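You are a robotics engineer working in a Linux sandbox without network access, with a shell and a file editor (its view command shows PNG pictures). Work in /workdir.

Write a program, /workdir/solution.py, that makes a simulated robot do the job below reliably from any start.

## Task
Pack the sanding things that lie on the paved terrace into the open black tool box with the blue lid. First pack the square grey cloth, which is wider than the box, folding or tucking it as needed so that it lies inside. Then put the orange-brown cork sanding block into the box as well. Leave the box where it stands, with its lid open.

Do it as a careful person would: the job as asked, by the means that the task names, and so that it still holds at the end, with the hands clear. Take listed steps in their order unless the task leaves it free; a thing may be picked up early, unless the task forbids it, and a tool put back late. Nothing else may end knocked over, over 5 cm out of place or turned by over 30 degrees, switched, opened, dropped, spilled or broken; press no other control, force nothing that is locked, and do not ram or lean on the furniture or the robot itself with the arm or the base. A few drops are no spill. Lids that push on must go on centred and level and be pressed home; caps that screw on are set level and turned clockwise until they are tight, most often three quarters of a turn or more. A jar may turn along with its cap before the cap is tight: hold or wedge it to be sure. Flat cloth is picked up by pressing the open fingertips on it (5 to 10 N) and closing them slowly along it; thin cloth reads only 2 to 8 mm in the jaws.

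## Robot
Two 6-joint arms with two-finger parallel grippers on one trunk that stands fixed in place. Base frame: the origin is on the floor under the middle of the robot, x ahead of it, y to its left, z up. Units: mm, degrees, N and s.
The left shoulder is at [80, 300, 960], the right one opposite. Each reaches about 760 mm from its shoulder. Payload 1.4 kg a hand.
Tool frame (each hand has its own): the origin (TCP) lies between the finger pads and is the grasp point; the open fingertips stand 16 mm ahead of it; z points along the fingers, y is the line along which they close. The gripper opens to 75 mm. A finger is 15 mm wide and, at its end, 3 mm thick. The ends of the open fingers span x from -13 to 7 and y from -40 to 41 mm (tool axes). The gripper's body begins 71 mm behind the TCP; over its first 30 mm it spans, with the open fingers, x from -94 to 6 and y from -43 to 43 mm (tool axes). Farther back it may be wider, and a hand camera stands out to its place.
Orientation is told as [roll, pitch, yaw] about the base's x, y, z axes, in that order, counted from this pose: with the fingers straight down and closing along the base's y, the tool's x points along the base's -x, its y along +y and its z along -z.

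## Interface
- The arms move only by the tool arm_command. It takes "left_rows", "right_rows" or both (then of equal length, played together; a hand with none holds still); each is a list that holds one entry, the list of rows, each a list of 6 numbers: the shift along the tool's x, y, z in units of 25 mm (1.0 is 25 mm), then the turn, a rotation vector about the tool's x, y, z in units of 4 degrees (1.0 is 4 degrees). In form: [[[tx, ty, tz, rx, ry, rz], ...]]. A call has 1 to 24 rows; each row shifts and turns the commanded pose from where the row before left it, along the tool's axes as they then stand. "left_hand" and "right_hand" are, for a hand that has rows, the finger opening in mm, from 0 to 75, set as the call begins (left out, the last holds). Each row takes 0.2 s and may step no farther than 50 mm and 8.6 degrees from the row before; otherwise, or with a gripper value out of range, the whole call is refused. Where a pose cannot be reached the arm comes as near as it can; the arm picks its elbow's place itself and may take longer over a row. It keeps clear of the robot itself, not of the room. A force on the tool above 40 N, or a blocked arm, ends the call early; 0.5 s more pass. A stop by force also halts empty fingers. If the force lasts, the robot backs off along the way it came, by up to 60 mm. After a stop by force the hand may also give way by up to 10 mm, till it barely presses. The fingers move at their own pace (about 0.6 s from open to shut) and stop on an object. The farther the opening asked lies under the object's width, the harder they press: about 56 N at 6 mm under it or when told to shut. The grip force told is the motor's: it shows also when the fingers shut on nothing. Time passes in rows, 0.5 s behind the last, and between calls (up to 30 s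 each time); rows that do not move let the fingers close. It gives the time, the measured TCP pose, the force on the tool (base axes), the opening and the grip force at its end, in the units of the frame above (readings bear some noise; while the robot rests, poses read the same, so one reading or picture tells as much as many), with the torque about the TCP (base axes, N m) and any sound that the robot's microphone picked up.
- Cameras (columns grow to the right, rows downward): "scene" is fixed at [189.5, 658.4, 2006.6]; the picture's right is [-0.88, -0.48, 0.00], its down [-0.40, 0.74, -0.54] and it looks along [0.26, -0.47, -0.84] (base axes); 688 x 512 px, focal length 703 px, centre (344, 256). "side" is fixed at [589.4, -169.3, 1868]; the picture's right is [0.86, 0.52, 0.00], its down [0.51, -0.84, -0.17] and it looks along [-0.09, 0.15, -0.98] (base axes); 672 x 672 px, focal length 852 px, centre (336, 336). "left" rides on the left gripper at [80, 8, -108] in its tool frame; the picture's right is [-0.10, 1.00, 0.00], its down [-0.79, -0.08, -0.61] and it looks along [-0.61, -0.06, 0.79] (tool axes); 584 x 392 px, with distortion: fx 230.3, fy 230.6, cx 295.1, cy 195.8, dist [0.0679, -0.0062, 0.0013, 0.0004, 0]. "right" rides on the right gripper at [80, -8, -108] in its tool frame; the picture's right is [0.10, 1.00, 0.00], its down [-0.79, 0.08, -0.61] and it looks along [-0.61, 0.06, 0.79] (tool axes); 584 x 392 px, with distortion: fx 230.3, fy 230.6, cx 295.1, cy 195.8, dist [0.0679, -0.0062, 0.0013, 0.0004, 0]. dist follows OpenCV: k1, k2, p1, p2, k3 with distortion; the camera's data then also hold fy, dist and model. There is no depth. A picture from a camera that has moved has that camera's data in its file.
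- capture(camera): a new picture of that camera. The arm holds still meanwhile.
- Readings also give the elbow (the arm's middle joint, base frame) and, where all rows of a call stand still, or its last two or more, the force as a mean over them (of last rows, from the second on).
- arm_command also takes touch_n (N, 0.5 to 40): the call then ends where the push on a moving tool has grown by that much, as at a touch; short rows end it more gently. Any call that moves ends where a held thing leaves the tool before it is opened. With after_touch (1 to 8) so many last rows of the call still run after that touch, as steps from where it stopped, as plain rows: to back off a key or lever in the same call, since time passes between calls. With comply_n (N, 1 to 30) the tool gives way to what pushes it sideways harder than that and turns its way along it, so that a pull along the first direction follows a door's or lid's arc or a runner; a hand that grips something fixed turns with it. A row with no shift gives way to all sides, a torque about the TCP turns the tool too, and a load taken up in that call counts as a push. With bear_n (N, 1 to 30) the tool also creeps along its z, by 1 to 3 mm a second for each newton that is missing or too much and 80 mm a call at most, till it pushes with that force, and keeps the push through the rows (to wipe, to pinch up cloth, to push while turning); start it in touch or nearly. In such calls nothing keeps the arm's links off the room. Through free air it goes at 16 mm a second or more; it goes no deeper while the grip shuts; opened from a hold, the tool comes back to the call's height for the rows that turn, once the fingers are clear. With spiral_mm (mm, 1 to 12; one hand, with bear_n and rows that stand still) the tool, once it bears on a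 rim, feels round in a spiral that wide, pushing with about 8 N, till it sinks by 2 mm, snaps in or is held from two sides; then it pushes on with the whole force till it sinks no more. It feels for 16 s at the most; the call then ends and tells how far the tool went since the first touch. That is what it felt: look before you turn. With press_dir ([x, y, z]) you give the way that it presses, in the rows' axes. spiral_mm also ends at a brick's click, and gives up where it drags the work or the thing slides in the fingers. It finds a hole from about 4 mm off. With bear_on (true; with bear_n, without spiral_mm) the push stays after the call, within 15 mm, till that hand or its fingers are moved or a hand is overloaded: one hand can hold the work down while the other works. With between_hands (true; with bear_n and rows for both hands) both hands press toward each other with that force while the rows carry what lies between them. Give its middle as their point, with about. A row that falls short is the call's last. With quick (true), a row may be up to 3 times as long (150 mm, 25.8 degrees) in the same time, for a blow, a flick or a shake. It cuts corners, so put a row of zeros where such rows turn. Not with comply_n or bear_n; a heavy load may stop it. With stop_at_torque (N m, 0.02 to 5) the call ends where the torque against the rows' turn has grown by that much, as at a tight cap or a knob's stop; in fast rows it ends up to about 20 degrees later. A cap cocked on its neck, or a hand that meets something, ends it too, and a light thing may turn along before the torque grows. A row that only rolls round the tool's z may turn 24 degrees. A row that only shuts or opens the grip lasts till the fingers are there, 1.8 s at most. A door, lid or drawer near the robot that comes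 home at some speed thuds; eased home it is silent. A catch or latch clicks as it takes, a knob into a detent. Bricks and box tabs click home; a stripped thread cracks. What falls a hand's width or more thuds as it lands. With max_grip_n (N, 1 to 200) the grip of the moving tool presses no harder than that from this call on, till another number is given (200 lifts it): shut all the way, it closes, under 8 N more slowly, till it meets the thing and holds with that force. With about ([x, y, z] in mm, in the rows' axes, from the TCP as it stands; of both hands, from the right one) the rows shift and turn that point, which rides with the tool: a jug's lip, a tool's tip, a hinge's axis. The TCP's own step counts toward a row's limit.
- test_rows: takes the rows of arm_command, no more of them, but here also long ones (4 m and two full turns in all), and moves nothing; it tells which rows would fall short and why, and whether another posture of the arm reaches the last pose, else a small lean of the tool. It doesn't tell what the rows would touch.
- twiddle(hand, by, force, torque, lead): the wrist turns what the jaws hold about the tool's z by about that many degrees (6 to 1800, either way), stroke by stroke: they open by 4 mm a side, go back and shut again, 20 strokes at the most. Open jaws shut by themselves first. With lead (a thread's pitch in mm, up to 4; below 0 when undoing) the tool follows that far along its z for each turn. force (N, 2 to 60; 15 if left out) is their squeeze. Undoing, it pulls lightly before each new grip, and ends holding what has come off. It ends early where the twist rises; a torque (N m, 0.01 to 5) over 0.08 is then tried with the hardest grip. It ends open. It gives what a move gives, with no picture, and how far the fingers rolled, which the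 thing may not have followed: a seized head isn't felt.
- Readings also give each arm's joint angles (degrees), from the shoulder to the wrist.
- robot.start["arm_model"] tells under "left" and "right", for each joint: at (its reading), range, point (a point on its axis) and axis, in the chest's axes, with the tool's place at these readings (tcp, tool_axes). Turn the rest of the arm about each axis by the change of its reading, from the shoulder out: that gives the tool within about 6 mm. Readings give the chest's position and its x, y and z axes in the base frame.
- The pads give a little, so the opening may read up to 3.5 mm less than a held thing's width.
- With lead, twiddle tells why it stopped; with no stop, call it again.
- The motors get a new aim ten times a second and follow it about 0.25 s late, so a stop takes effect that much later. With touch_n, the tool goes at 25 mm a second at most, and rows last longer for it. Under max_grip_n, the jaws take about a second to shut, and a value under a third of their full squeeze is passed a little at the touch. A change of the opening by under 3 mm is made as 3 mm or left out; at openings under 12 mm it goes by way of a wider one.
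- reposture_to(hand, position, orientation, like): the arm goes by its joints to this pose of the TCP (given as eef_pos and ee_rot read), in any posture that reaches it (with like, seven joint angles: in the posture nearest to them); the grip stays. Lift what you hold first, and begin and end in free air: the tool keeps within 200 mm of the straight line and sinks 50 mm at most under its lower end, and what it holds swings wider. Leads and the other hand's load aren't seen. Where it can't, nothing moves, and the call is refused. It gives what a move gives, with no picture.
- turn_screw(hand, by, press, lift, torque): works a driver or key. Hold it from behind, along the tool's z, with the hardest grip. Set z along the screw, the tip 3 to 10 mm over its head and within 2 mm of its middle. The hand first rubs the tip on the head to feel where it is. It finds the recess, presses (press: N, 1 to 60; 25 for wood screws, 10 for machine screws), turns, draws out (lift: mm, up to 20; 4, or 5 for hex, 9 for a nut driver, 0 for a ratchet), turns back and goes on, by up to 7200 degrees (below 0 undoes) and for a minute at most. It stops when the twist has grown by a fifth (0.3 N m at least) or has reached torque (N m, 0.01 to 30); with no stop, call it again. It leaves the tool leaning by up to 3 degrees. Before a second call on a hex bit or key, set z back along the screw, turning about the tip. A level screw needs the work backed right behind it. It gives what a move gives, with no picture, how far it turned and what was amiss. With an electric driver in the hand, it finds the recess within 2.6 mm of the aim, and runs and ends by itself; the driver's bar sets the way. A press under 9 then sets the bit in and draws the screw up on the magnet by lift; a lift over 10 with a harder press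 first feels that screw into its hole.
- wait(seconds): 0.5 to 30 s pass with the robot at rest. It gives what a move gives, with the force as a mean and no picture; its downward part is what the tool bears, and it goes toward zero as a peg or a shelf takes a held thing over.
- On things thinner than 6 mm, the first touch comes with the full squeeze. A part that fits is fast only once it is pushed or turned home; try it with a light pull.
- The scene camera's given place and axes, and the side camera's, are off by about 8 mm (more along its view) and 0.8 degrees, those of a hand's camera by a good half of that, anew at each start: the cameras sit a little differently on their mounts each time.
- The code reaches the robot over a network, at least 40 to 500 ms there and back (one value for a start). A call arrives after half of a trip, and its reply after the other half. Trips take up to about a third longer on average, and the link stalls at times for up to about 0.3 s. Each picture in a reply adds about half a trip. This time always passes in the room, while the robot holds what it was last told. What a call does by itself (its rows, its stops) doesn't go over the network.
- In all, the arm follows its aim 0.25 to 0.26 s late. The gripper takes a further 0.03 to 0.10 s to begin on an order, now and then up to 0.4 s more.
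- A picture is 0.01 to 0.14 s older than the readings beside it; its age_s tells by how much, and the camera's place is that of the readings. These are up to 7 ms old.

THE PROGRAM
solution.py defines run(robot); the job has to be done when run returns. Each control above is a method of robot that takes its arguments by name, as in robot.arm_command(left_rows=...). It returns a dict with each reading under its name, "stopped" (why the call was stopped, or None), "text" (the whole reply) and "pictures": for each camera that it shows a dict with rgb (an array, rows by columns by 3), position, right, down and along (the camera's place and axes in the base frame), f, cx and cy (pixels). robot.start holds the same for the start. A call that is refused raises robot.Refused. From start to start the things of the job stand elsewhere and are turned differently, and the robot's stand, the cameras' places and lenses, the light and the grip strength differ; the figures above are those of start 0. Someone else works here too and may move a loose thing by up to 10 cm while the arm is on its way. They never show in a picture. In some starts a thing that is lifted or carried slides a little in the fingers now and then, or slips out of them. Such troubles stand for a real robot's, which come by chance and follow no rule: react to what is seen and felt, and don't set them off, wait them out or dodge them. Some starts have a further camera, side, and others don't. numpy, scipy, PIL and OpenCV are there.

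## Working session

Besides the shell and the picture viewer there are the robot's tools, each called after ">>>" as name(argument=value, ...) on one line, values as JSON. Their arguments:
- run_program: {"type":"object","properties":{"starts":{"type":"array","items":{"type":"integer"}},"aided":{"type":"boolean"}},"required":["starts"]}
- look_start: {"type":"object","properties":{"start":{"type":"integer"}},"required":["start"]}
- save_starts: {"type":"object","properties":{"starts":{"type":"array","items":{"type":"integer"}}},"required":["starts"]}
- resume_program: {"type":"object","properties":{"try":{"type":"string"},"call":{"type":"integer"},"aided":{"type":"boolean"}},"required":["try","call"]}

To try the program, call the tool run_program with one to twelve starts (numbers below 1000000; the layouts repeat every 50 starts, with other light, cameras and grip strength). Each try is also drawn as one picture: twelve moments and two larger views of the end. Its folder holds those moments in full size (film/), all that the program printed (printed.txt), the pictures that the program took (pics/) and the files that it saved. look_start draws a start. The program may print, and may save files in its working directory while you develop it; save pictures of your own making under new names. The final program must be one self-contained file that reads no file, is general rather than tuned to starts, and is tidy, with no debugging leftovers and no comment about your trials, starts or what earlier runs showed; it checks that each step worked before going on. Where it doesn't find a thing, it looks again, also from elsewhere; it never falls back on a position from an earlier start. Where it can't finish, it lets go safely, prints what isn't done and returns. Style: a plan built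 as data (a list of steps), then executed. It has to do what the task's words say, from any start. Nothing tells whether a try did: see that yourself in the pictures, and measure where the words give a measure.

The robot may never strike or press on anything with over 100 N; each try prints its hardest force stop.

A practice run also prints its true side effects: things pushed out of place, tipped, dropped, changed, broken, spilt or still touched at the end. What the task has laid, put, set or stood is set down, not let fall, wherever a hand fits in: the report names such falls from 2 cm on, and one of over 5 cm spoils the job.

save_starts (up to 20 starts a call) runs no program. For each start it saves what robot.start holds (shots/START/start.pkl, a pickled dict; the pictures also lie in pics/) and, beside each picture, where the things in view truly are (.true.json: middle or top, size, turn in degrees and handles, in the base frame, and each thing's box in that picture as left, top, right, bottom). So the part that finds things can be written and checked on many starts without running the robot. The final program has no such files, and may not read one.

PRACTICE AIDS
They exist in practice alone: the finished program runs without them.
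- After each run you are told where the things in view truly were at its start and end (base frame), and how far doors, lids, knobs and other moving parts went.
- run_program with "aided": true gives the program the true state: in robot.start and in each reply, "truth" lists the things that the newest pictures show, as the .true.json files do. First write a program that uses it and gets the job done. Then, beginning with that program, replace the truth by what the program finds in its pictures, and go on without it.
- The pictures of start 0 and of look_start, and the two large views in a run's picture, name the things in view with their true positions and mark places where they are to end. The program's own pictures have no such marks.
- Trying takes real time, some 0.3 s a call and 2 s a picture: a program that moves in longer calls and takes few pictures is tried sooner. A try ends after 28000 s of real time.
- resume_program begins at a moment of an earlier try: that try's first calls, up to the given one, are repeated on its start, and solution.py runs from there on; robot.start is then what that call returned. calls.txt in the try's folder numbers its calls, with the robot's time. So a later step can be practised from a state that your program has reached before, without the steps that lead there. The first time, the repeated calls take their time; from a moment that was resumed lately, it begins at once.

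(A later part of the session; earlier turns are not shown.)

>>> run_program(starts=[212,213,214,215,216,217,218,219,220,221,222,223], aided=false)

```text
start 212: the program ran to its end; ended at 257 s after 103 calls; force stops 0; side effects: none; picture: runs/028_start212/film.png
truly, at the start (base frame, mm): rag middle [509.0, 439.0, 803.0], its own corners [[647.0, 574.0, 803.0], [383.0, 578.0, 804.0], [376.0, 311.0, 803.0], [640.0, 308.0, 804.0]], 100% lying open; tool box middle [446.0, 45.0, 861.0], turned -93.0 degrees; sanding block middle [458.0, -251.0, 815.0], turned 164.0 degrees; started screw middle [670.0, -303.0, 845.0], turned -90.0 degrees; wood chip middle [678.0, 304.0, 801.0], turned 10.0 degrees; short batten middle [713.0, -303.0, 827.0], turned 0.0 degrees; pointed picket middle [669.0, -466.0, 809.0], turned -90.0 degrees; tool box lid middle [620.0, 35.0, 1017.0], turned to 105.0 degrees (shut 0.0, open 105.0); started screw middle [758.0, -303.0, 845.0], turned -90.0 degrees; brown screw box left flap middle [698.0, 464.0, 910.0], turned to 6.0 degrees (shut 0.0, open 110.0); pointed picket middle [758.0, -466.0, 809.0], turned -90.0 degrees; brown screw box lock tab middle [753.0, 413.0, 912.0], turned to 22.0 degrees (shut -89.0, open 110.0); brown screw box middle [763.0, 442.0, 854.0], turned -18.0 degrees
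truly, at the end (base frame, mm): rag middle [454.0, 139.0, 831.0], its own corners [[474.0, 3.0, 806.0], [409.0, 181.0, 808.0], [427.0, 210.0, 809.0], [441.0, 107.0, 809.0]], 30% lying open; tool box middle [446.0, 45.0, 861.0], turned -93.0 degrees; sanding block middle [441.0, -39.0, 821.0], turned -94.0 degrees
truly, parts that move: tool box lid turns from 0 (shut) to 105 (open) degrees: 105 at the start, 105 to 105 on the way, 105 at the end; brown screw box left flap turns from 0 (shut) to 110 (open) degrees: 6 at the start, 6 to 6 on the way, 6 at the end; brown screw box lock tab turns from -89 (shut) to 110 (open) degrees: 22 at the start, 22 to 22 on the way, 22 at the end; brown screw box lid turns from 0 (shut) to 170 (open) degrees: 177.2 at the start, 177.2 to 177.2 on the way, 177.2 at the end; brown screw box right flap turns from 0 (shut) to 110 (open) degrees: 14 at the start, 14 to 14 on the way, 14 at the end; tape hook slides from 0 (shut) to 56 (open) mm: 56 at the start, 56 to 56 on the way, 56 at the end; outer tape length slides from 0 (shut) to 56 (open) mm: 56 at the start, 56 to 56 on the way, 56 at the end; middle tape length slides from 0 (shut) to 56 (open) mm: 56 at the start, 56 to 56 on the way, 56 at the end
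Could not grip the block: the sanding block has been moved
Done: the cloth and the sanding block lie in the tool box.

start 213: the program ran to its end; ended at 251 s after 99 calls; force stops 0; side effects: none; picture: runs/028_start213/film.png
truly, at the start (base frame, mm): rag middle [559.0, 389.0, 803.0], its own corners [[697.0, 524.0, 803.0], [433.0, 528.0, 804.0], [426.0, 261.0, 803.0], [690.0, 258.0, 804.0]], 100% lying open; tool box middle [527.0, 10.0, 861.0], turned 88.0 degrees; sanding block middle [537.0, -375.0, 815.0], turned 76.0 degrees; tool box lid middle [352.0, 15.0, 1017.0], turned to 105.0 degrees (shut 0.0, open 105.0); started screw middle [720.0, -353.0, 845.0], turned -90.0 degrees; brown screw box left flap middle [748.0, 414.0, 910.0], turned to 6.0 degrees (shut 0.0, open 110.0); short batten middle [763.0, -353.0, 827.0], turned 0.0 degrees; pointed picket middle [719.0, -516.0, 809.0], turned -90.0 degrees; brown screw box lock tab middle [803.0, 363.0, 912.0], turned to 22.0 degrees (shut -89.0, open 110.0); started screw middle [808.0, -353.0, 845.0], turned -90.0 degrees; brown screw box middle [813.0, 392.0, 854.0], turned -18.0 degrees; wood chip middle [827.0, 303.0, 801.0], turned -40.0 degrees
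truly, at the end (base frame, mm): rag middle [512.0, 107.0, 839.0], its own corners [[581.0, 22.0, 807.0], [537.0, 56.0, 807.0], [476.0, 135.0, 807.0], [445.0, 145.0, 825.0]], 24% lying open; tool box middle [527.0, 10.0, 861.0], turned 88.0 degrees; sanding block middle [550.0, -89.0, 859.0], turned -1.0 degrees
truly, parts that move: tool box lid turns from 0 (shut) to 105 (open) degrees: 105 at the start, 105 to 105 on the way, 105 at the end; brown screw box left flap turns from 0 (shut) to 110 (open) degrees: 6 at the start, 6 to 6 on the way, 6 at the end; brown screw box lock tab turns from -89 (shut) to 110 (open) degrees: 22 at the start, 22 to 22 on the way, 22 at the end; brown screw box lid turns from 0 (shut) to 170 (open) degrees: 177.2 at the start, 177.2 to 177.2 on the way, 177.2 at the end; brown screw box right flap turns from 0 (shut) to 110 (open) degrees: 14 at the start, 14 to 14 on the way, 14 at the end; tape hook slides from 0 (shut) to 56 (open) mm: 56 at the start, 56 to 56 on the way, 56 at the end; outer tape length slides from 0 (shut) to 56 (open) mm: 56 at the start, 56 to 56 on the way, 56 at the end; middle tape length slides from 0 (shut) to 56 (open) mm: 56 at the start, 56 to 56 on the way, 56 at the end
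Done: the cloth and the sanding block lie in the tool box.

start 214: the program ran to its end; ended at 208 s after 89 calls; force stops 0; side effects: none; picture: runs/028_start214/film.png
truly, at the start (base frame, mm): rag middle [609.0, 339.0, 803.0], its own corners [[747.0, 474.0, 803.0], [483.0, 478.0, 804.0], [476.0, 211.0, 803.0], [740.0, 208.0, 804.0]], 100% lying open; tool box middle [546.0, -25.0, 861.0], turned -97.0 degrees; sanding block middle [513.0, -351.0, 815.0], turned 153.0 degrees; started screw middle [770.0, -403.0, 845.0], turned -90.0 degrees; brown screw box left flap middle [798.0, 364.0, 910.0], turned to 6.0 degrees (shut 0.0, open 110.0); tool box lid middle [719.0, -47.0, 1017.0], turned to 105.0 degrees (shut 0.0, open 105.0); short batten middle [813.0, -403.0, 827.0], turned 0.0 degrees
truly, at the end (base frame, mm): rag middle [558.0, 67.0, 829.0], its own corners [[598.0, 14.0, 808.0], [592.0, 159.0, 807.0], [498.0, 63.0, 807.0], [537.0, 64.0, 810.0]], 28% lying open; tool box middle [546.0, -25.0, 861.0], turned -97.0 degrees; sanding block middle [546.0, -87.0, 821.0], turned 85.0 degrees
truly, parts that move: brown screw box left flap turns from 0 (shut) to 110 (open) degrees: 6 at the start, 6 to 6 on the way, 6 at the end; tool box lid turns from 0 (shut) to 105 (open) degrees: 105 at the start, 105 to 105 on the way, 105 at the end; brown screw box lock tab turns from -89 (shut) to 110 (open) degrees: 22 at the start, 22 to 22 on the way, 22 at the end; brown screw box lid turns from 0 (shut) to 170 (open) degrees: 177.2 at the start, 177.2 to 177.2 on the way, 177.2 at the end; brown screw box right flap turns from 0 (shut) to 110 (open) degrees: 14 at the start, 14 to 14 on the way, 14 at the end; tape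 hook slides from 0 (shut) to 56 (open) mm: 56 at the start, 56 to 56 on the way, 56 at the end; outer tape length slides from 0 (shut) to 56 (open) mm: 56 at the start, 56 to 56 on the way, 56 at the end
Done: the cloth and the sanding block lie in the tool box.

start 215: the program ran to its end; ended at 298 s after 122 calls; force stops 0; side effects: none; picture: runs/028_start215/film.png
truly, at the start (base frame, mm): rag middle [509.0, 439.0, 803.0], its own corners [[647.0, 574.0, 803.0], [383.0, 578.0, 804.0], [376.0, 311.0, 803.0], [640.0, 308.0, 804.0]], 100% lying open; tool box middle [485.0, 80.0, 861.0], turned 103.0 degrees; sanding block middle [488.0, -241.0, 815.0], turned -52.0 degrees; started screw middle [670.0, -303.0, 845.0], turned -90.0 degrees; short batten middle [713.0, -303.0, 827.0], turned 0.0 degrees; brown screw box left flap middle [698.0, 464.0, 910.0], turned to 6.0 degrees (shut 0.0, open 110.0); pointed picket middle [669.0, -466.0, 809.0], turned -90.0 degrees; started screw middle [758.0, -303.0, 845.0], turned -90.0 degrees; tool box lid middle [315.0, 40.0, 1017.0], turned to 105.0 degrees (shut 0.0, open 105.0); brown screw box lock tab middle [753.0, 413.0, 912.0], turned to 22.0 degrees (shut -89.0, open 110.0); brown screw box middle [763.0, 442.0, 854.0], turned -18.0 degrees; pointed picket middle [758.0, -466.0, 809.0], turned -90.0 degrees; wood chip middle [777.0, 353.0, 801.0], turned -40.0 degrees; brown screw box lid middle [788.0, 520.0, 913.0], turned to 177.2 degrees (shut 0.0, open 170.0); brown screw box right flap middle [828.0, 420.0, 912.0], turned to 14.0 degrees (shut 0.0, open 110.0)
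truly, at the end (base frame, mm): rag middle [467.0, 182.0, 832.0], its own corners [[562.0, 142.0, 808.0], [505.0, 180.0, 806.0], [411.0, 189.0, 807.0], [404.0, 152.0, 817.0]], 28% lying open; tool box middle [485.0, 80.0, 861.0], turned 103.0 degrees; sanding block middle [534.0, -11.0, 859.0], turned 14.0 degrees
truly, parts that move: brown screw box left flap turns from 0 (shut) to 110 (open) degrees: 6 at the start, 6 to 6 on the way, 6 at the end; tool box lid turns from 0 (shut) to 105 (open) degrees: 105 at the start, 105 to 105 on the way, 105 at the end; brown screw box lock tab turns from -89 (shut) to 110 (open) degrees: 22 at the start, 22 to 22 on the way, 22 at the end; brown screw box lid turns from 0 (shut) to 170 (open) degrees: 177.2 at the start, 177.2 to 177.2 on the way, 177.2 at the end; brown screw box right flap turns from 0 (shut) to 110 (open) degrees: 14 at the start, 14 to 14 on the way, 14 at the end; tape hook slides from 0 (shut) to 56 (open) mm: 56 at the start, 56 to 56 on the way, 56 at the end; outer tape length slides from 0 (shut) to 56 (open) mm: 56 at the start, 56 to 56 on the way, 56 at the end; inner tape length slides from 0 (shut) to 56 (open) mm: 56 at the start, 56 to 56 on the way, 56 at the end
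Could not lift the block: stopped in row 12 (right hand): the held thing left the tool; the commanded pose is now the measured one
Could not see that the block lies inside: it is not in the box
Done: the cloth and the sanding block lie in the tool box.

start 216: the program ran to its end; ended at 255 s after 100 calls; force stops 0; side effects: none; picture: runs/028_start216/film.png
truly, at the start (base frame, mm): rag middle [509.0, 389.0, 803.0], its own corners [[647.0, 524.0, 803.0], [383.0, 528.0, 804.0], [376.0, 261.0, 803.0], [640.0, 258.0, 804.0]], 100% lying open; tool box middle [487.0, 37.0, 861.0], turned -97.0 degrees; sanding block middle [438.0, -299.0, 815.0], turned 159.0 degrees; started screw middle [670.0, -353.0, 845.0], turned -90.0 degrees; short batten middle [713.0, -353.0, 827.0], turned 0.0 degrees; pointed picket middle [669.0, -516.0, 809.0], turned -90.0 degrees; started screw middle [758.0, -353.0, 845.0], turned -90.0 degrees; brown screw box left flap middle [698.0, 414.0, 910.0], turned to 6.0 degrees (shut 0.0, open 110.0); pointed picket middle [758.0, -516.0, 809.0], turned -90.0 degrees; tool box lid middle [660.0, 15.0, 1017.0], turned to 105.0 degrees (shut 0.0, open 105.0)
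truly, at the end (base frame, mm): rag middle [495.0, 143.0, 828.0], its own corners [[512.0, 42.0, 806.0], [524.0, 163.0, 808.0], [449.0, 194.0, 809.0], [449.0, 96.0, 807.0]], 27% lying open; tool box middle [487.0, 37.0, 861.0], turned -97.0 degrees; sanding block middle [481.0, -5.0, 821.0], turned -97.0 degrees
truly, parts that move: brown screw box left flap turns from 0 (shut) to 110 (open) degrees: 6 at the start, 6 to 6 on the way, 6 at the end; tool box lid turns from 0 (shut) to 105 (open) degrees: 105 at the start, 105 to 105 on the way, 105 at the end; brown screw box lock tab turns from -89 (shut) to 110 (open) degrees: 22 at the start, 22 to 22 on the way, 22 at the end; brown screw box lid turns from 0 (shut) to 170 (open) degrees: 177.2 at the start, 177.2 to 177.2 on the way, 177.2 at the end; brown screw box right flap turns from 0 (shut) to 110 (open) degrees: 14 at the start, 14 to 14 on the way, 14 at the end; tape hook slides from 0 (shut) to 56 (open) mm: 56 at the start, 56 to 56 on the way, 56 at the end
Could not grip the block: the sanding block has been moved
Done: the cloth and the sanding block lie in the tool box.

start 217: the program ran to its end; ended at 253 s after 104 calls; force stops 0; side effects: none; picture: runs/028_start217/film.png
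truly, at the start (base frame, mm): rag middle [559.0, 439.0, 803.0], its own corners [[697.0, 574.0, 803.0], [433.0, 578.0, 804.0], [426.0, 311.0, 803.0], [690.0, 308.0, 804.0]], 100% lying open; tool box middle [570.0, 70.0, 861.0], turned -90.0 degrees; sanding block middle [582.0, -202.0, 815.0], turned 94.0 degrees; started screw middle [720.0, -303.0, 845.0], turned -90.0 degrees; pointed picket middle [719.0, -466.0, 809.0], turned -90.0 degrees; short batten middle [763.0, -303.0, 827.0], turned 0.0 degrees; started screw middle [808.0, -303.0, 845.0], turned -90.0 degrees; brown screw box lock tab middle [803.0, 413.0, 912.0], turned to 22.0 degrees (shut -89.0, open 110.0); tool box lid middle [745.0, 70.0, 1017.0], turned to 105.0 degrees (shut 0.0, open 105.0); brown screw box middle [813.0, 442.0, 854.0], turned -18.0 degrees; wood chip middle [827.0, 353.0, 801.0], turned -40.0 degrees; pointed picket middle [808.0, -466.0, 809.0], turned -90.0 degrees
truly, at the end (base frame, mm): rag middle [568.0, 165.0, 829.0], its own corners [[593.0, 92.0, 807.0], [579.0, 209.0, 807.0], [479.0, 201.0, 807.0], [545.0, 118.0, 806.0]], 26% lying open; tool box middle [570.0, 70.0, 861.0], turned -90.0 degrees; sanding block middle [586.0, 22.0, 819.0], turned 90.0 degrees
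truly, parts that move: brown screw box lock tab turns from -89 (shut) to 110 (open) degrees: 22 at the start, 22 to 22 on the way, 22 at the end; tool box lid turns from 0 (shut) to 105 (open) degrees: 105 at the start, 105 to 105 on the way, 105 at the end; brown screw box left flap turns from 0 (shut) to 110 (open) degrees: 6 at the start, 6 to 6 on the way, 6 at the end; brown screw box lid turns from 0 (shut) to 170 (open) degrees: 177.2 at the start, 177.2 to 177.2 on the way, 177.2 at the end; brown screw box right flap turns from 0 (shut) to 110 (open) degrees: 14 at the start, 14 to 14 on the way, 14 at the end; tape hook slides from 0 (shut) to 56 (open) mm: 56 at the start, 56 to 56 on the way, 56 at the end; outer tape length slides from 0 (shut) to 56 (open) mm: 56 at the start, 56 to 56 on the way, 56 at the end; middle tape length slides from 0 (shut) to 56 (open) mm: 56 at the start, 56 to 56 on the way, 56 at the end
Done: the cloth and the sanding block lie in the tool box.

start 218: the program ran to its end; ended at 254 s after 107 calls; force stops 0; side effects: none; picture: runs/028_start218/film.png
truly, at the start (base frame, mm): rag middle [559.0, 339.0, 803.0], its own corners [[697.0, 474.0, 803.0], [433.0, 478.0, 804.0], [426.0, 211.0, 803.0], [690.0, 208.0, 804.0]], 100% lying open; tool box middle [570.0, -30.0, 861.0], turned -90.0 degrees; sanding block middle [621.0, -289.0, 815.0], turned -168.0 degrees; started screw middle [720.0, -403.0, 845.0], turned -90.0 degrees; brown screw box left flap middle [748.0, 364.0, 910.0], turned to 6.0 degrees (shut 0.0, open 110.0); short batten middle [763.0, -403.0, 827.0], turned 0.0 degrees; brown screw box lock tab middle [803.0, 313.0, 912.0], turned to 22.0 degrees (shut -89.0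, open 110.0); pointed picket middle [719.0, -566.0, 809.0], turned -90.0 degrees; brown screw box middle [813.0, 342.0, 854.0], turned -18.0 degrees; started screw middle [808.0, -403.0, 845.0], turned -90.0 degrees; wood chip middle [827.0, 253.0, 801.0], turned -40.0 degrees
truly, at the end (base frame, mm): rag middle [567.0, 72.0, 828.0], its own corners [[628.0, 13.0, 814.0], [570.0, 112.0, 807.0], [490.0, 59.0, 807.0], [524.0, 53.0, 807.0]], 29% lying open; tool box middle [570.0, -30.0, 861.0], turned -90.0 degrees; sanding block middle [576.0, -100.0, 819.0], turned 91.0 degrees
truly, parts that move: brown screw box left flap turns from 0 (shut) to 110 (open) degrees: 6 at the start, 6 to 6 on the way, 6 at the end; brown screw box lock tab turns from -89 (shut) to 110 (open) degrees: 22 at the start, 22 to 22 on the way, 22 at the end; tool box lid turns from 0 (shut) to 105 (open) degrees: 105 at the start, 105 to 105 on the way, 105 at the end; brown screw box lid turns from 0 (shut) to 170 (open) degrees: 177.2 at the start, 177.2 to 177.2 on the way, 177.2 at the end; brown screw box right flap turns from 0 (shut) to 110 (open) degrees: 14 at the start, 14 to 14 on the way, 14 at the end; tape hook slides from 0 (shut) to 56 (open) mm: 56 at the start, 56 to 56 on the way, 56 at the end; outer tape length slides from 0 (shut) to 56 (open) mm: 56 at the start, 56 to 56 on the way, 56 at the end; middle tape length slides from 0 (shut) to 56 (open) mm: 56 at the start, 56 to 56 on the way, 56 at the end
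Done: the cloth and the sanding block lie in the tool box.

start 219: the program ran to its end; ended at 260 s after 108 calls; force stops 0; side effects: none; picture: runs/028_start219/film.png
truly, at the start (base frame, mm): rag middle [509.0, 389.0, 803.0], its own corners [[647.0, 524.0, 803.0], [383.0, 528.0, 804.0], [376.0, 261.0, 803.0], [640.0, 258.0, 804.0]], 100% lying open; tool box middle [485.0, 21.0, 861.0], turned -102.0 degrees; sanding block middle [506.0, -349.0, 815.0], turned 149.0 degrees; started screw middle [670.0, -353.0, 845.0], turned -90.0 degrees; wood chip middle [678.0, 254.0, 801.0], turned 10.0 degrees; brown screw box left flap middle [698.0, 414.0, 910.0], turned to 6.0 degrees (shut 0.0, open 110.0); short batten middle [713.0, -353.0, 827.0], turned 0.0 degrees; pointed picket middle [669.0, -516.0, 809.0], turned -90.0 degrees; brown screw box lock tab middle [753.0, 363.0, 912.0], turned to 22.0 degrees (shut -89.0, open 110.0); started screw middle [758.0, -353.0, 845.0], turned -90.0 degrees; brown screw box middle [763.0, 392.0, 854.0], turned -18.0 degrees; tool box lid middle [656.0, -15.0, 1017.0], turned to 105.0 degrees (shut 0.0, open 105.0); pointed picket middle [758.0, -516.0, 809.0], turned -90.0 degrees; wood chip middle [669.0, 617.0, 801.0], turned 25.0 degrees; brown screw box lid middle [788.0, 470.0, 913.0], turned to 177.2 degrees (shut 0.0, open 170.0); brown screw box right flap middle [828.0, 370.0, 912.0], turned to 14.0 degrees (shut 0.0, open 110.0)
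truly, at the end (base frame, mm): rag middle [507.0, 115.0, 833.0], its own corners [[536.0, 37.0, 814.0], [466.0, 161.0, 808.0], [470.0, 171.0, 810.0], [464.0, 112.0, 811.0]], 27% lying open; tool box middle [485.0, 21.0, 861.0], turned -102.0 degrees; sanding block middle [470.0, -72.0, 819.0], turned -101.0 degrees
truly, parts that move: brown screw box left flap turns from 0 (shut) to 110 (open) degrees: 6 at the start, 6 to 6 on the way, 6 at the end; brown screw box lock tab turns from -89 (shut) to 110 (open) degrees: 22 at the start, 22 to 22 on the way, 22 at the end; tool box lid turns from 0 (shut) to 105 (open) degrees: 105 at the start, 105 to 105 on the way, 105 at the end; brown screw box lid turns from 0 (shut) to 170 (open) degrees: 177.2 at the start, 177.2 to 177.2 on the way, 177.2 at the end; brown screw box right flap turns from 0 (shut) to 110 (open) degrees: 14 at the start, 14 to 14 on the way, 14 at the end; tape hook slides from 0 (shut) to 56 (open) mm: 56 at the start, 56 to 56 on the way, 56 at the end
Could not grip the block: the sanding block has been moved
Could not set the block down in the box: it did not get down to the box's floor
Done: the cloth and the sanding block lie in the tool box.

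start 220: the program ran to its end; ended at 221 s after 92 calls; force stops 0; side effects: none; picture: runs/028_start220/film.png
truly, at the start (base frame, mm): rag middle [559.0, 439.0, 803.0], its own corners [[697.0, 574.0, 803.0], [433.0, 578.0, 804.0], [426.0, 311.0, 803.0], [690.0, 308.0, 804.0]], 100% lying open; tool box middle [570.0, 70.0, 861.0], turned -90.0 degrees; sanding block middle [580.0, -248.0, 815.0], turned 113.0 degrees; started screw middle [720.0, -303.0, 845.0], turned -90.0 degrees; pointed picket middle [719.0, -466.0, 809.0], turned -90.0 degrees; short batten middle [763.0, -303.0, 827.0], turned 0.0 degrees; brown screw box left flap middle [748.0, 464.0, 910.0], turned to 6.0 degrees (shut 0.0, open 110.0); started screw middle [808.0, -303.0, 845.0], turned -90.0 degrees; brown screw box lock tab middle [803.0, 413.0, 912.0], turned to 22.0 degrees (shut -89.0, open 110.0); tool box lid middle [745.0, 70.0, 1017.0], turned to 105.0 degrees (shut 0.0, open 105.0); wood chip middle [827.0, 353.0, 801.0], turned -40.0 degrees; brown screw box middle [813.0, 442.0, 854.0], turned -18.0 degrees; pointed picket middle [808.0, -466.0, 809.0], turned -90.0 degrees
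truly, at the end (base frame, mm): rag middle [560.0, 161.0, 829.0], its own corners [[627.0, 45.0, 811.0], [536.0, 178.0, 813.0], [522.0, 215.0, 808.0], [558.0, 147.0, 809.0]], 31% lying open; tool box middle [570.0, 70.0, 861.0], turned -90.0 degrees; sanding block middle [559.0, -24.0, 819.0], turned 0.0 degrees
truly, parts that move: brown screw box left flap turns from 0 (shut) to 110 (open) degrees: 6 at the start, 6 to 6 on the way, 6 at the end; brown screw box lock tab turns from -89 (shut) to 110 (open) degrees: 22 at the start, 22 to 22 on the way, 22 at the end; tool box lid turns from 0 (shut) to 105 (open) degrees: 105 at the start, 105 to 105 on the way, 105 at the end; brown screw box lid turns from 0 (shut) to 170 (open) degrees: 177.2 at the start, 177.2 to 177.2 on the way, 177.2 at the end; brown screw box right flap turns from 0 (shut) to 110 (open) degrees: 14 at the start, 14 to 14 on the way, 14 at the end; tape hook slides from 0 (shut) to 56 (open) mm: 56 at the start, 56 to 56 on the way, 56 at the end
Done: the cloth and the sanding block lie in the tool box.

start 221: the program ran to its end; ended at 272 s after 105 calls; force stops 0; side effects: none; picture: runs/028_start221/film.png
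truly, at the start (base frame, mm): rag middle [559.0, 389.0, 803.0], its own corners [[697.0, 524.0, 803.0], [433.0, 528.0, 804.0], [426.0, 261.0, 803.0], [690.0, 258.0, 804.0]], 100% lying open; tool box middle [570.0, 20.0, 861.0], turned -90.0 degrees; sanding block middle [509.0, -353.0, 815.0], turned -81.0 degrees; started screw middle [720.0, -353.0, 845.0], turned -90.0 degrees; brown screw box left flap middle [748.0, 414.0, 910.0], turned to 6.0 degrees (shut 0.0, open 110.0); short batten middle [763.0, -353.0, 827.0], turned 0.0 degrees; pointed picket middle [719.0, -516.0, 809.0], turned -90.0 degrees; started screw middle [808.0, -353.0, 845.0], turned -90.0 degrees; brown screw box middle [813.0, 392.0, 854.0], turned -18.0 degrees; wood chip middle [827.0, 303.0, 801.0], turned -40.0 degrees
truly, at the end (base frame, mm): rag middle [574.0, 120.0, 832.0], its own corners [[632.0, 56.0, 814.0], [553.0, 157.0, 809.0], [504.0, 147.0, 807.0], [539.0, 106.0, 810.0]], 27% lying open; tool box middle [570.0, 20.0, 861.0], turned -90.0 degrees; sanding block middle [583.0, -24.0, 819.0], turned -92.0 degrees
truly, parts that move: brown screw box left flap turns from 0 (shut) to 110 (open) degrees: 6 at the start, 6 to 6 on the way, 6 at the end; brown screw box lock tab turns from -89 (shut) to 110 (open) degrees: 22 at the start, 22 to 22 on the way, 22 at the end; tool box lid turns from 0 (shut) to 105 (open) degrees: 105 at the start, 105 to 105 on the way, 105 at the end; brown screw box lid turns from 0 (shut) to 170 (open) degrees: 177.2 at the start, 177.2 to 177.2 on the way, 177.2 at the end; brown screw box right flap turns from 0 (shut) to 110 (open) degrees: 14 at the start, 14 to 14 on the way, 14 at the end; tape hook slides from 0 (shut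) to 56 (open) mm: 56 at the start, 56 to 56 on the way, 56 at the end; outer tape length slides from 0 (shut) to 56 (open) mm: 56 at the start, 56 to 56 on the way, 56 at the end; middle tape length slides from 0 (shut) to 56 (open) mm: 56 at the start, 56 to 56 on the way, 56 at the end
Could not grip the block: the sanding block has been moved
Done: the cloth and the sanding block lie in the tool box.

start 222: the program ran to its end; ended at 203 s after 89 calls; force stops 0; side effects: none; picture: runs/028_start222/film.png
truly, at the start (base frame, mm): rag middle [559.0, 339.0, 803.0], its own corners [[697.0, 474.0, 803.0], [433.0, 478.0, 804.0], [426.0, 211.0, 803.0], [690.0, 208.0, 804.0]], 100% lying open; tool box middle [591.0, -34.0, 861.0], turned -84.0 degrees; sanding block middle [564.0, -369.0, 815.0], turned 79.0 degrees; started screw middle [720.0, -403.0, 845.0], turned -90.0 degrees; short batten middle [763.0, -403.0, 827.0], turned 0.0 degrees; pointed picket middle [719.0, -566.0, 809.0], turned -90.0 degrees; started screw middle [808.0, -403.0, 845.0], turned -90.0 degrees; brown screw box middle [813.0, 342.0, 854.0], turned -18.0 degrees; wood chip middle [719.0, 567.0, 801.0], turned 25.0 degrees
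truly, at the end (base frame, mm): rag middle [581.0, 66.0, 828.0], its own corners [[678.0, 20.0, 808.0], [666.0, 135.0, 808.0], [533.0, 59.0, 807.0], [527.0, 40.0, 810.0]], 31% lying open; tool box middle [591.0, -34.0, 861.0], turned -84.0 degrees; sanding block middle [613.0, -86.0, 819.0], turned 93.0 degrees
truly, parts that move: brown screw box left flap turns from 0 (shut) to 110 (open) degrees: 6 at the start, 6 to 6 on the way, 6 at the end; tool box lid turns from 0 (shut) to 105 (open) degrees: 105 at the start, 105 to 105 on the way, 105 at the end; brown screw box lid turns from 0 (shut) to 170 (open) degrees: 177.2 at the start, 177.2 to 177.2 on the way, 177.2 at the end; brown screw box lock tab turns from -89 (shut) to 110 (open) degrees: 22 at the start, 22 to 22 on the way, 22 at the end; brown screw box right flap turns from 0 (shut) to 110 (open) degrees: 14 at the start, 14 to 14 on the way, 14 at the end; tape hook slides from 0 (shut) to 56 (open) mm: 56 at the start, 56 to 56 on the way, 56 at the end; outer tape length slides from 0 (shut) to 56 (open) mm: 56 at the start, 56 to 56 on the way, 56 at the end; middle tape length slides from 0 (shut) to 56 (open) mm: 56 at the start, 56 to 56 on the way, 56 at the end
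Done: the cloth and the sanding block lie in the tool box.

start 223: the program ran to its end; ended at 218 s after 90 calls; force stops 0; side effects: none; picture: runs/028_start223/film.png
truly, at the start (base frame, mm): rag middle [559.0, 389.0, 803.0], its own corners [[697.0, 524.0, 803.0], [433.0, 528.0, 804.0], [426.0, 261.0, 803.0], [690.0, 258.0, 804.0]], 100% lying open; tool box middle [531.0, -62.0, 861.0], turned -107.0 degrees; sanding block middle [438.0, -353.0, 815.0], turned -149.0 degrees; wood chip middle [728.0, 254.0, 801.0], turned 10.0 degrees; brown screw box left flap middle [748.0, 414.0, 910.0], turned to 6.0 degrees (shut 0.0, open 110.0); brown screw box lock tab middle [803.0, 363.0, 912.0], turned to 22.0 degrees (shut -89.0, open 110.0); started screw middle [720.0, -353.0, 845.0], turned -90.0 degrees; brown screw box middle [813.0, 392.0, 854.0], turned -18.0 degrees
truly, at the end (base frame, mm): rag middle [566.0, 36.0, 825.0], its own corners [[587.0, -107.0, 809.0], [565.0, 66.0, 806.0], [497.0, 78.0, 807.0], [531.0, 11.0, 809.0]], 36% lying open; tool box middle [531.0, -62.0, 861.0], turned -107.0 degrees; sanding block middle [506.0, -146.0, 819.0], turned 91.0 degrees
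truly, parts that move: brown screw box left flap turns from 0 (shut) to 110 (open) degrees: 6 at the start, 6 to 6 on the way, 6 at the end; brown screw box lock tab turns from -89 (shut) to 110 (open) degrees: 22 at the start, 22 to 22 on the way, 22 at the end; tool box lid turns from 0 (shut) to 105 (open) degrees: 105 at the start, 105 to 105 on the way, 105 at the end; brown screw box lid turns from 0 (shut) to 170 (open) degrees: 177.2 at the start, 177.2 to 177.2 on the way, 177.2 at the end; brown screw box right flap turns from 0 (shut) to 110 (open) degrees: 14 at the start, 14 to 14 on the way, 14 at the end; tape hook slides from 0 (shut) to 56 (open) mm: 56 at the start, 56 to 56 on the way, 56 at the end; outer tape length slides from 0 (shut) to 56 (open) mm: 56 at the start, 56 to 56 on the way, 56 at the end; middle tape length slides from 0 (shut) to 56 (open) mm: 56 at the start, 56 to 56 on the way, 56 at the end
Done: the cloth and the sanding block lie in the tool box.
```

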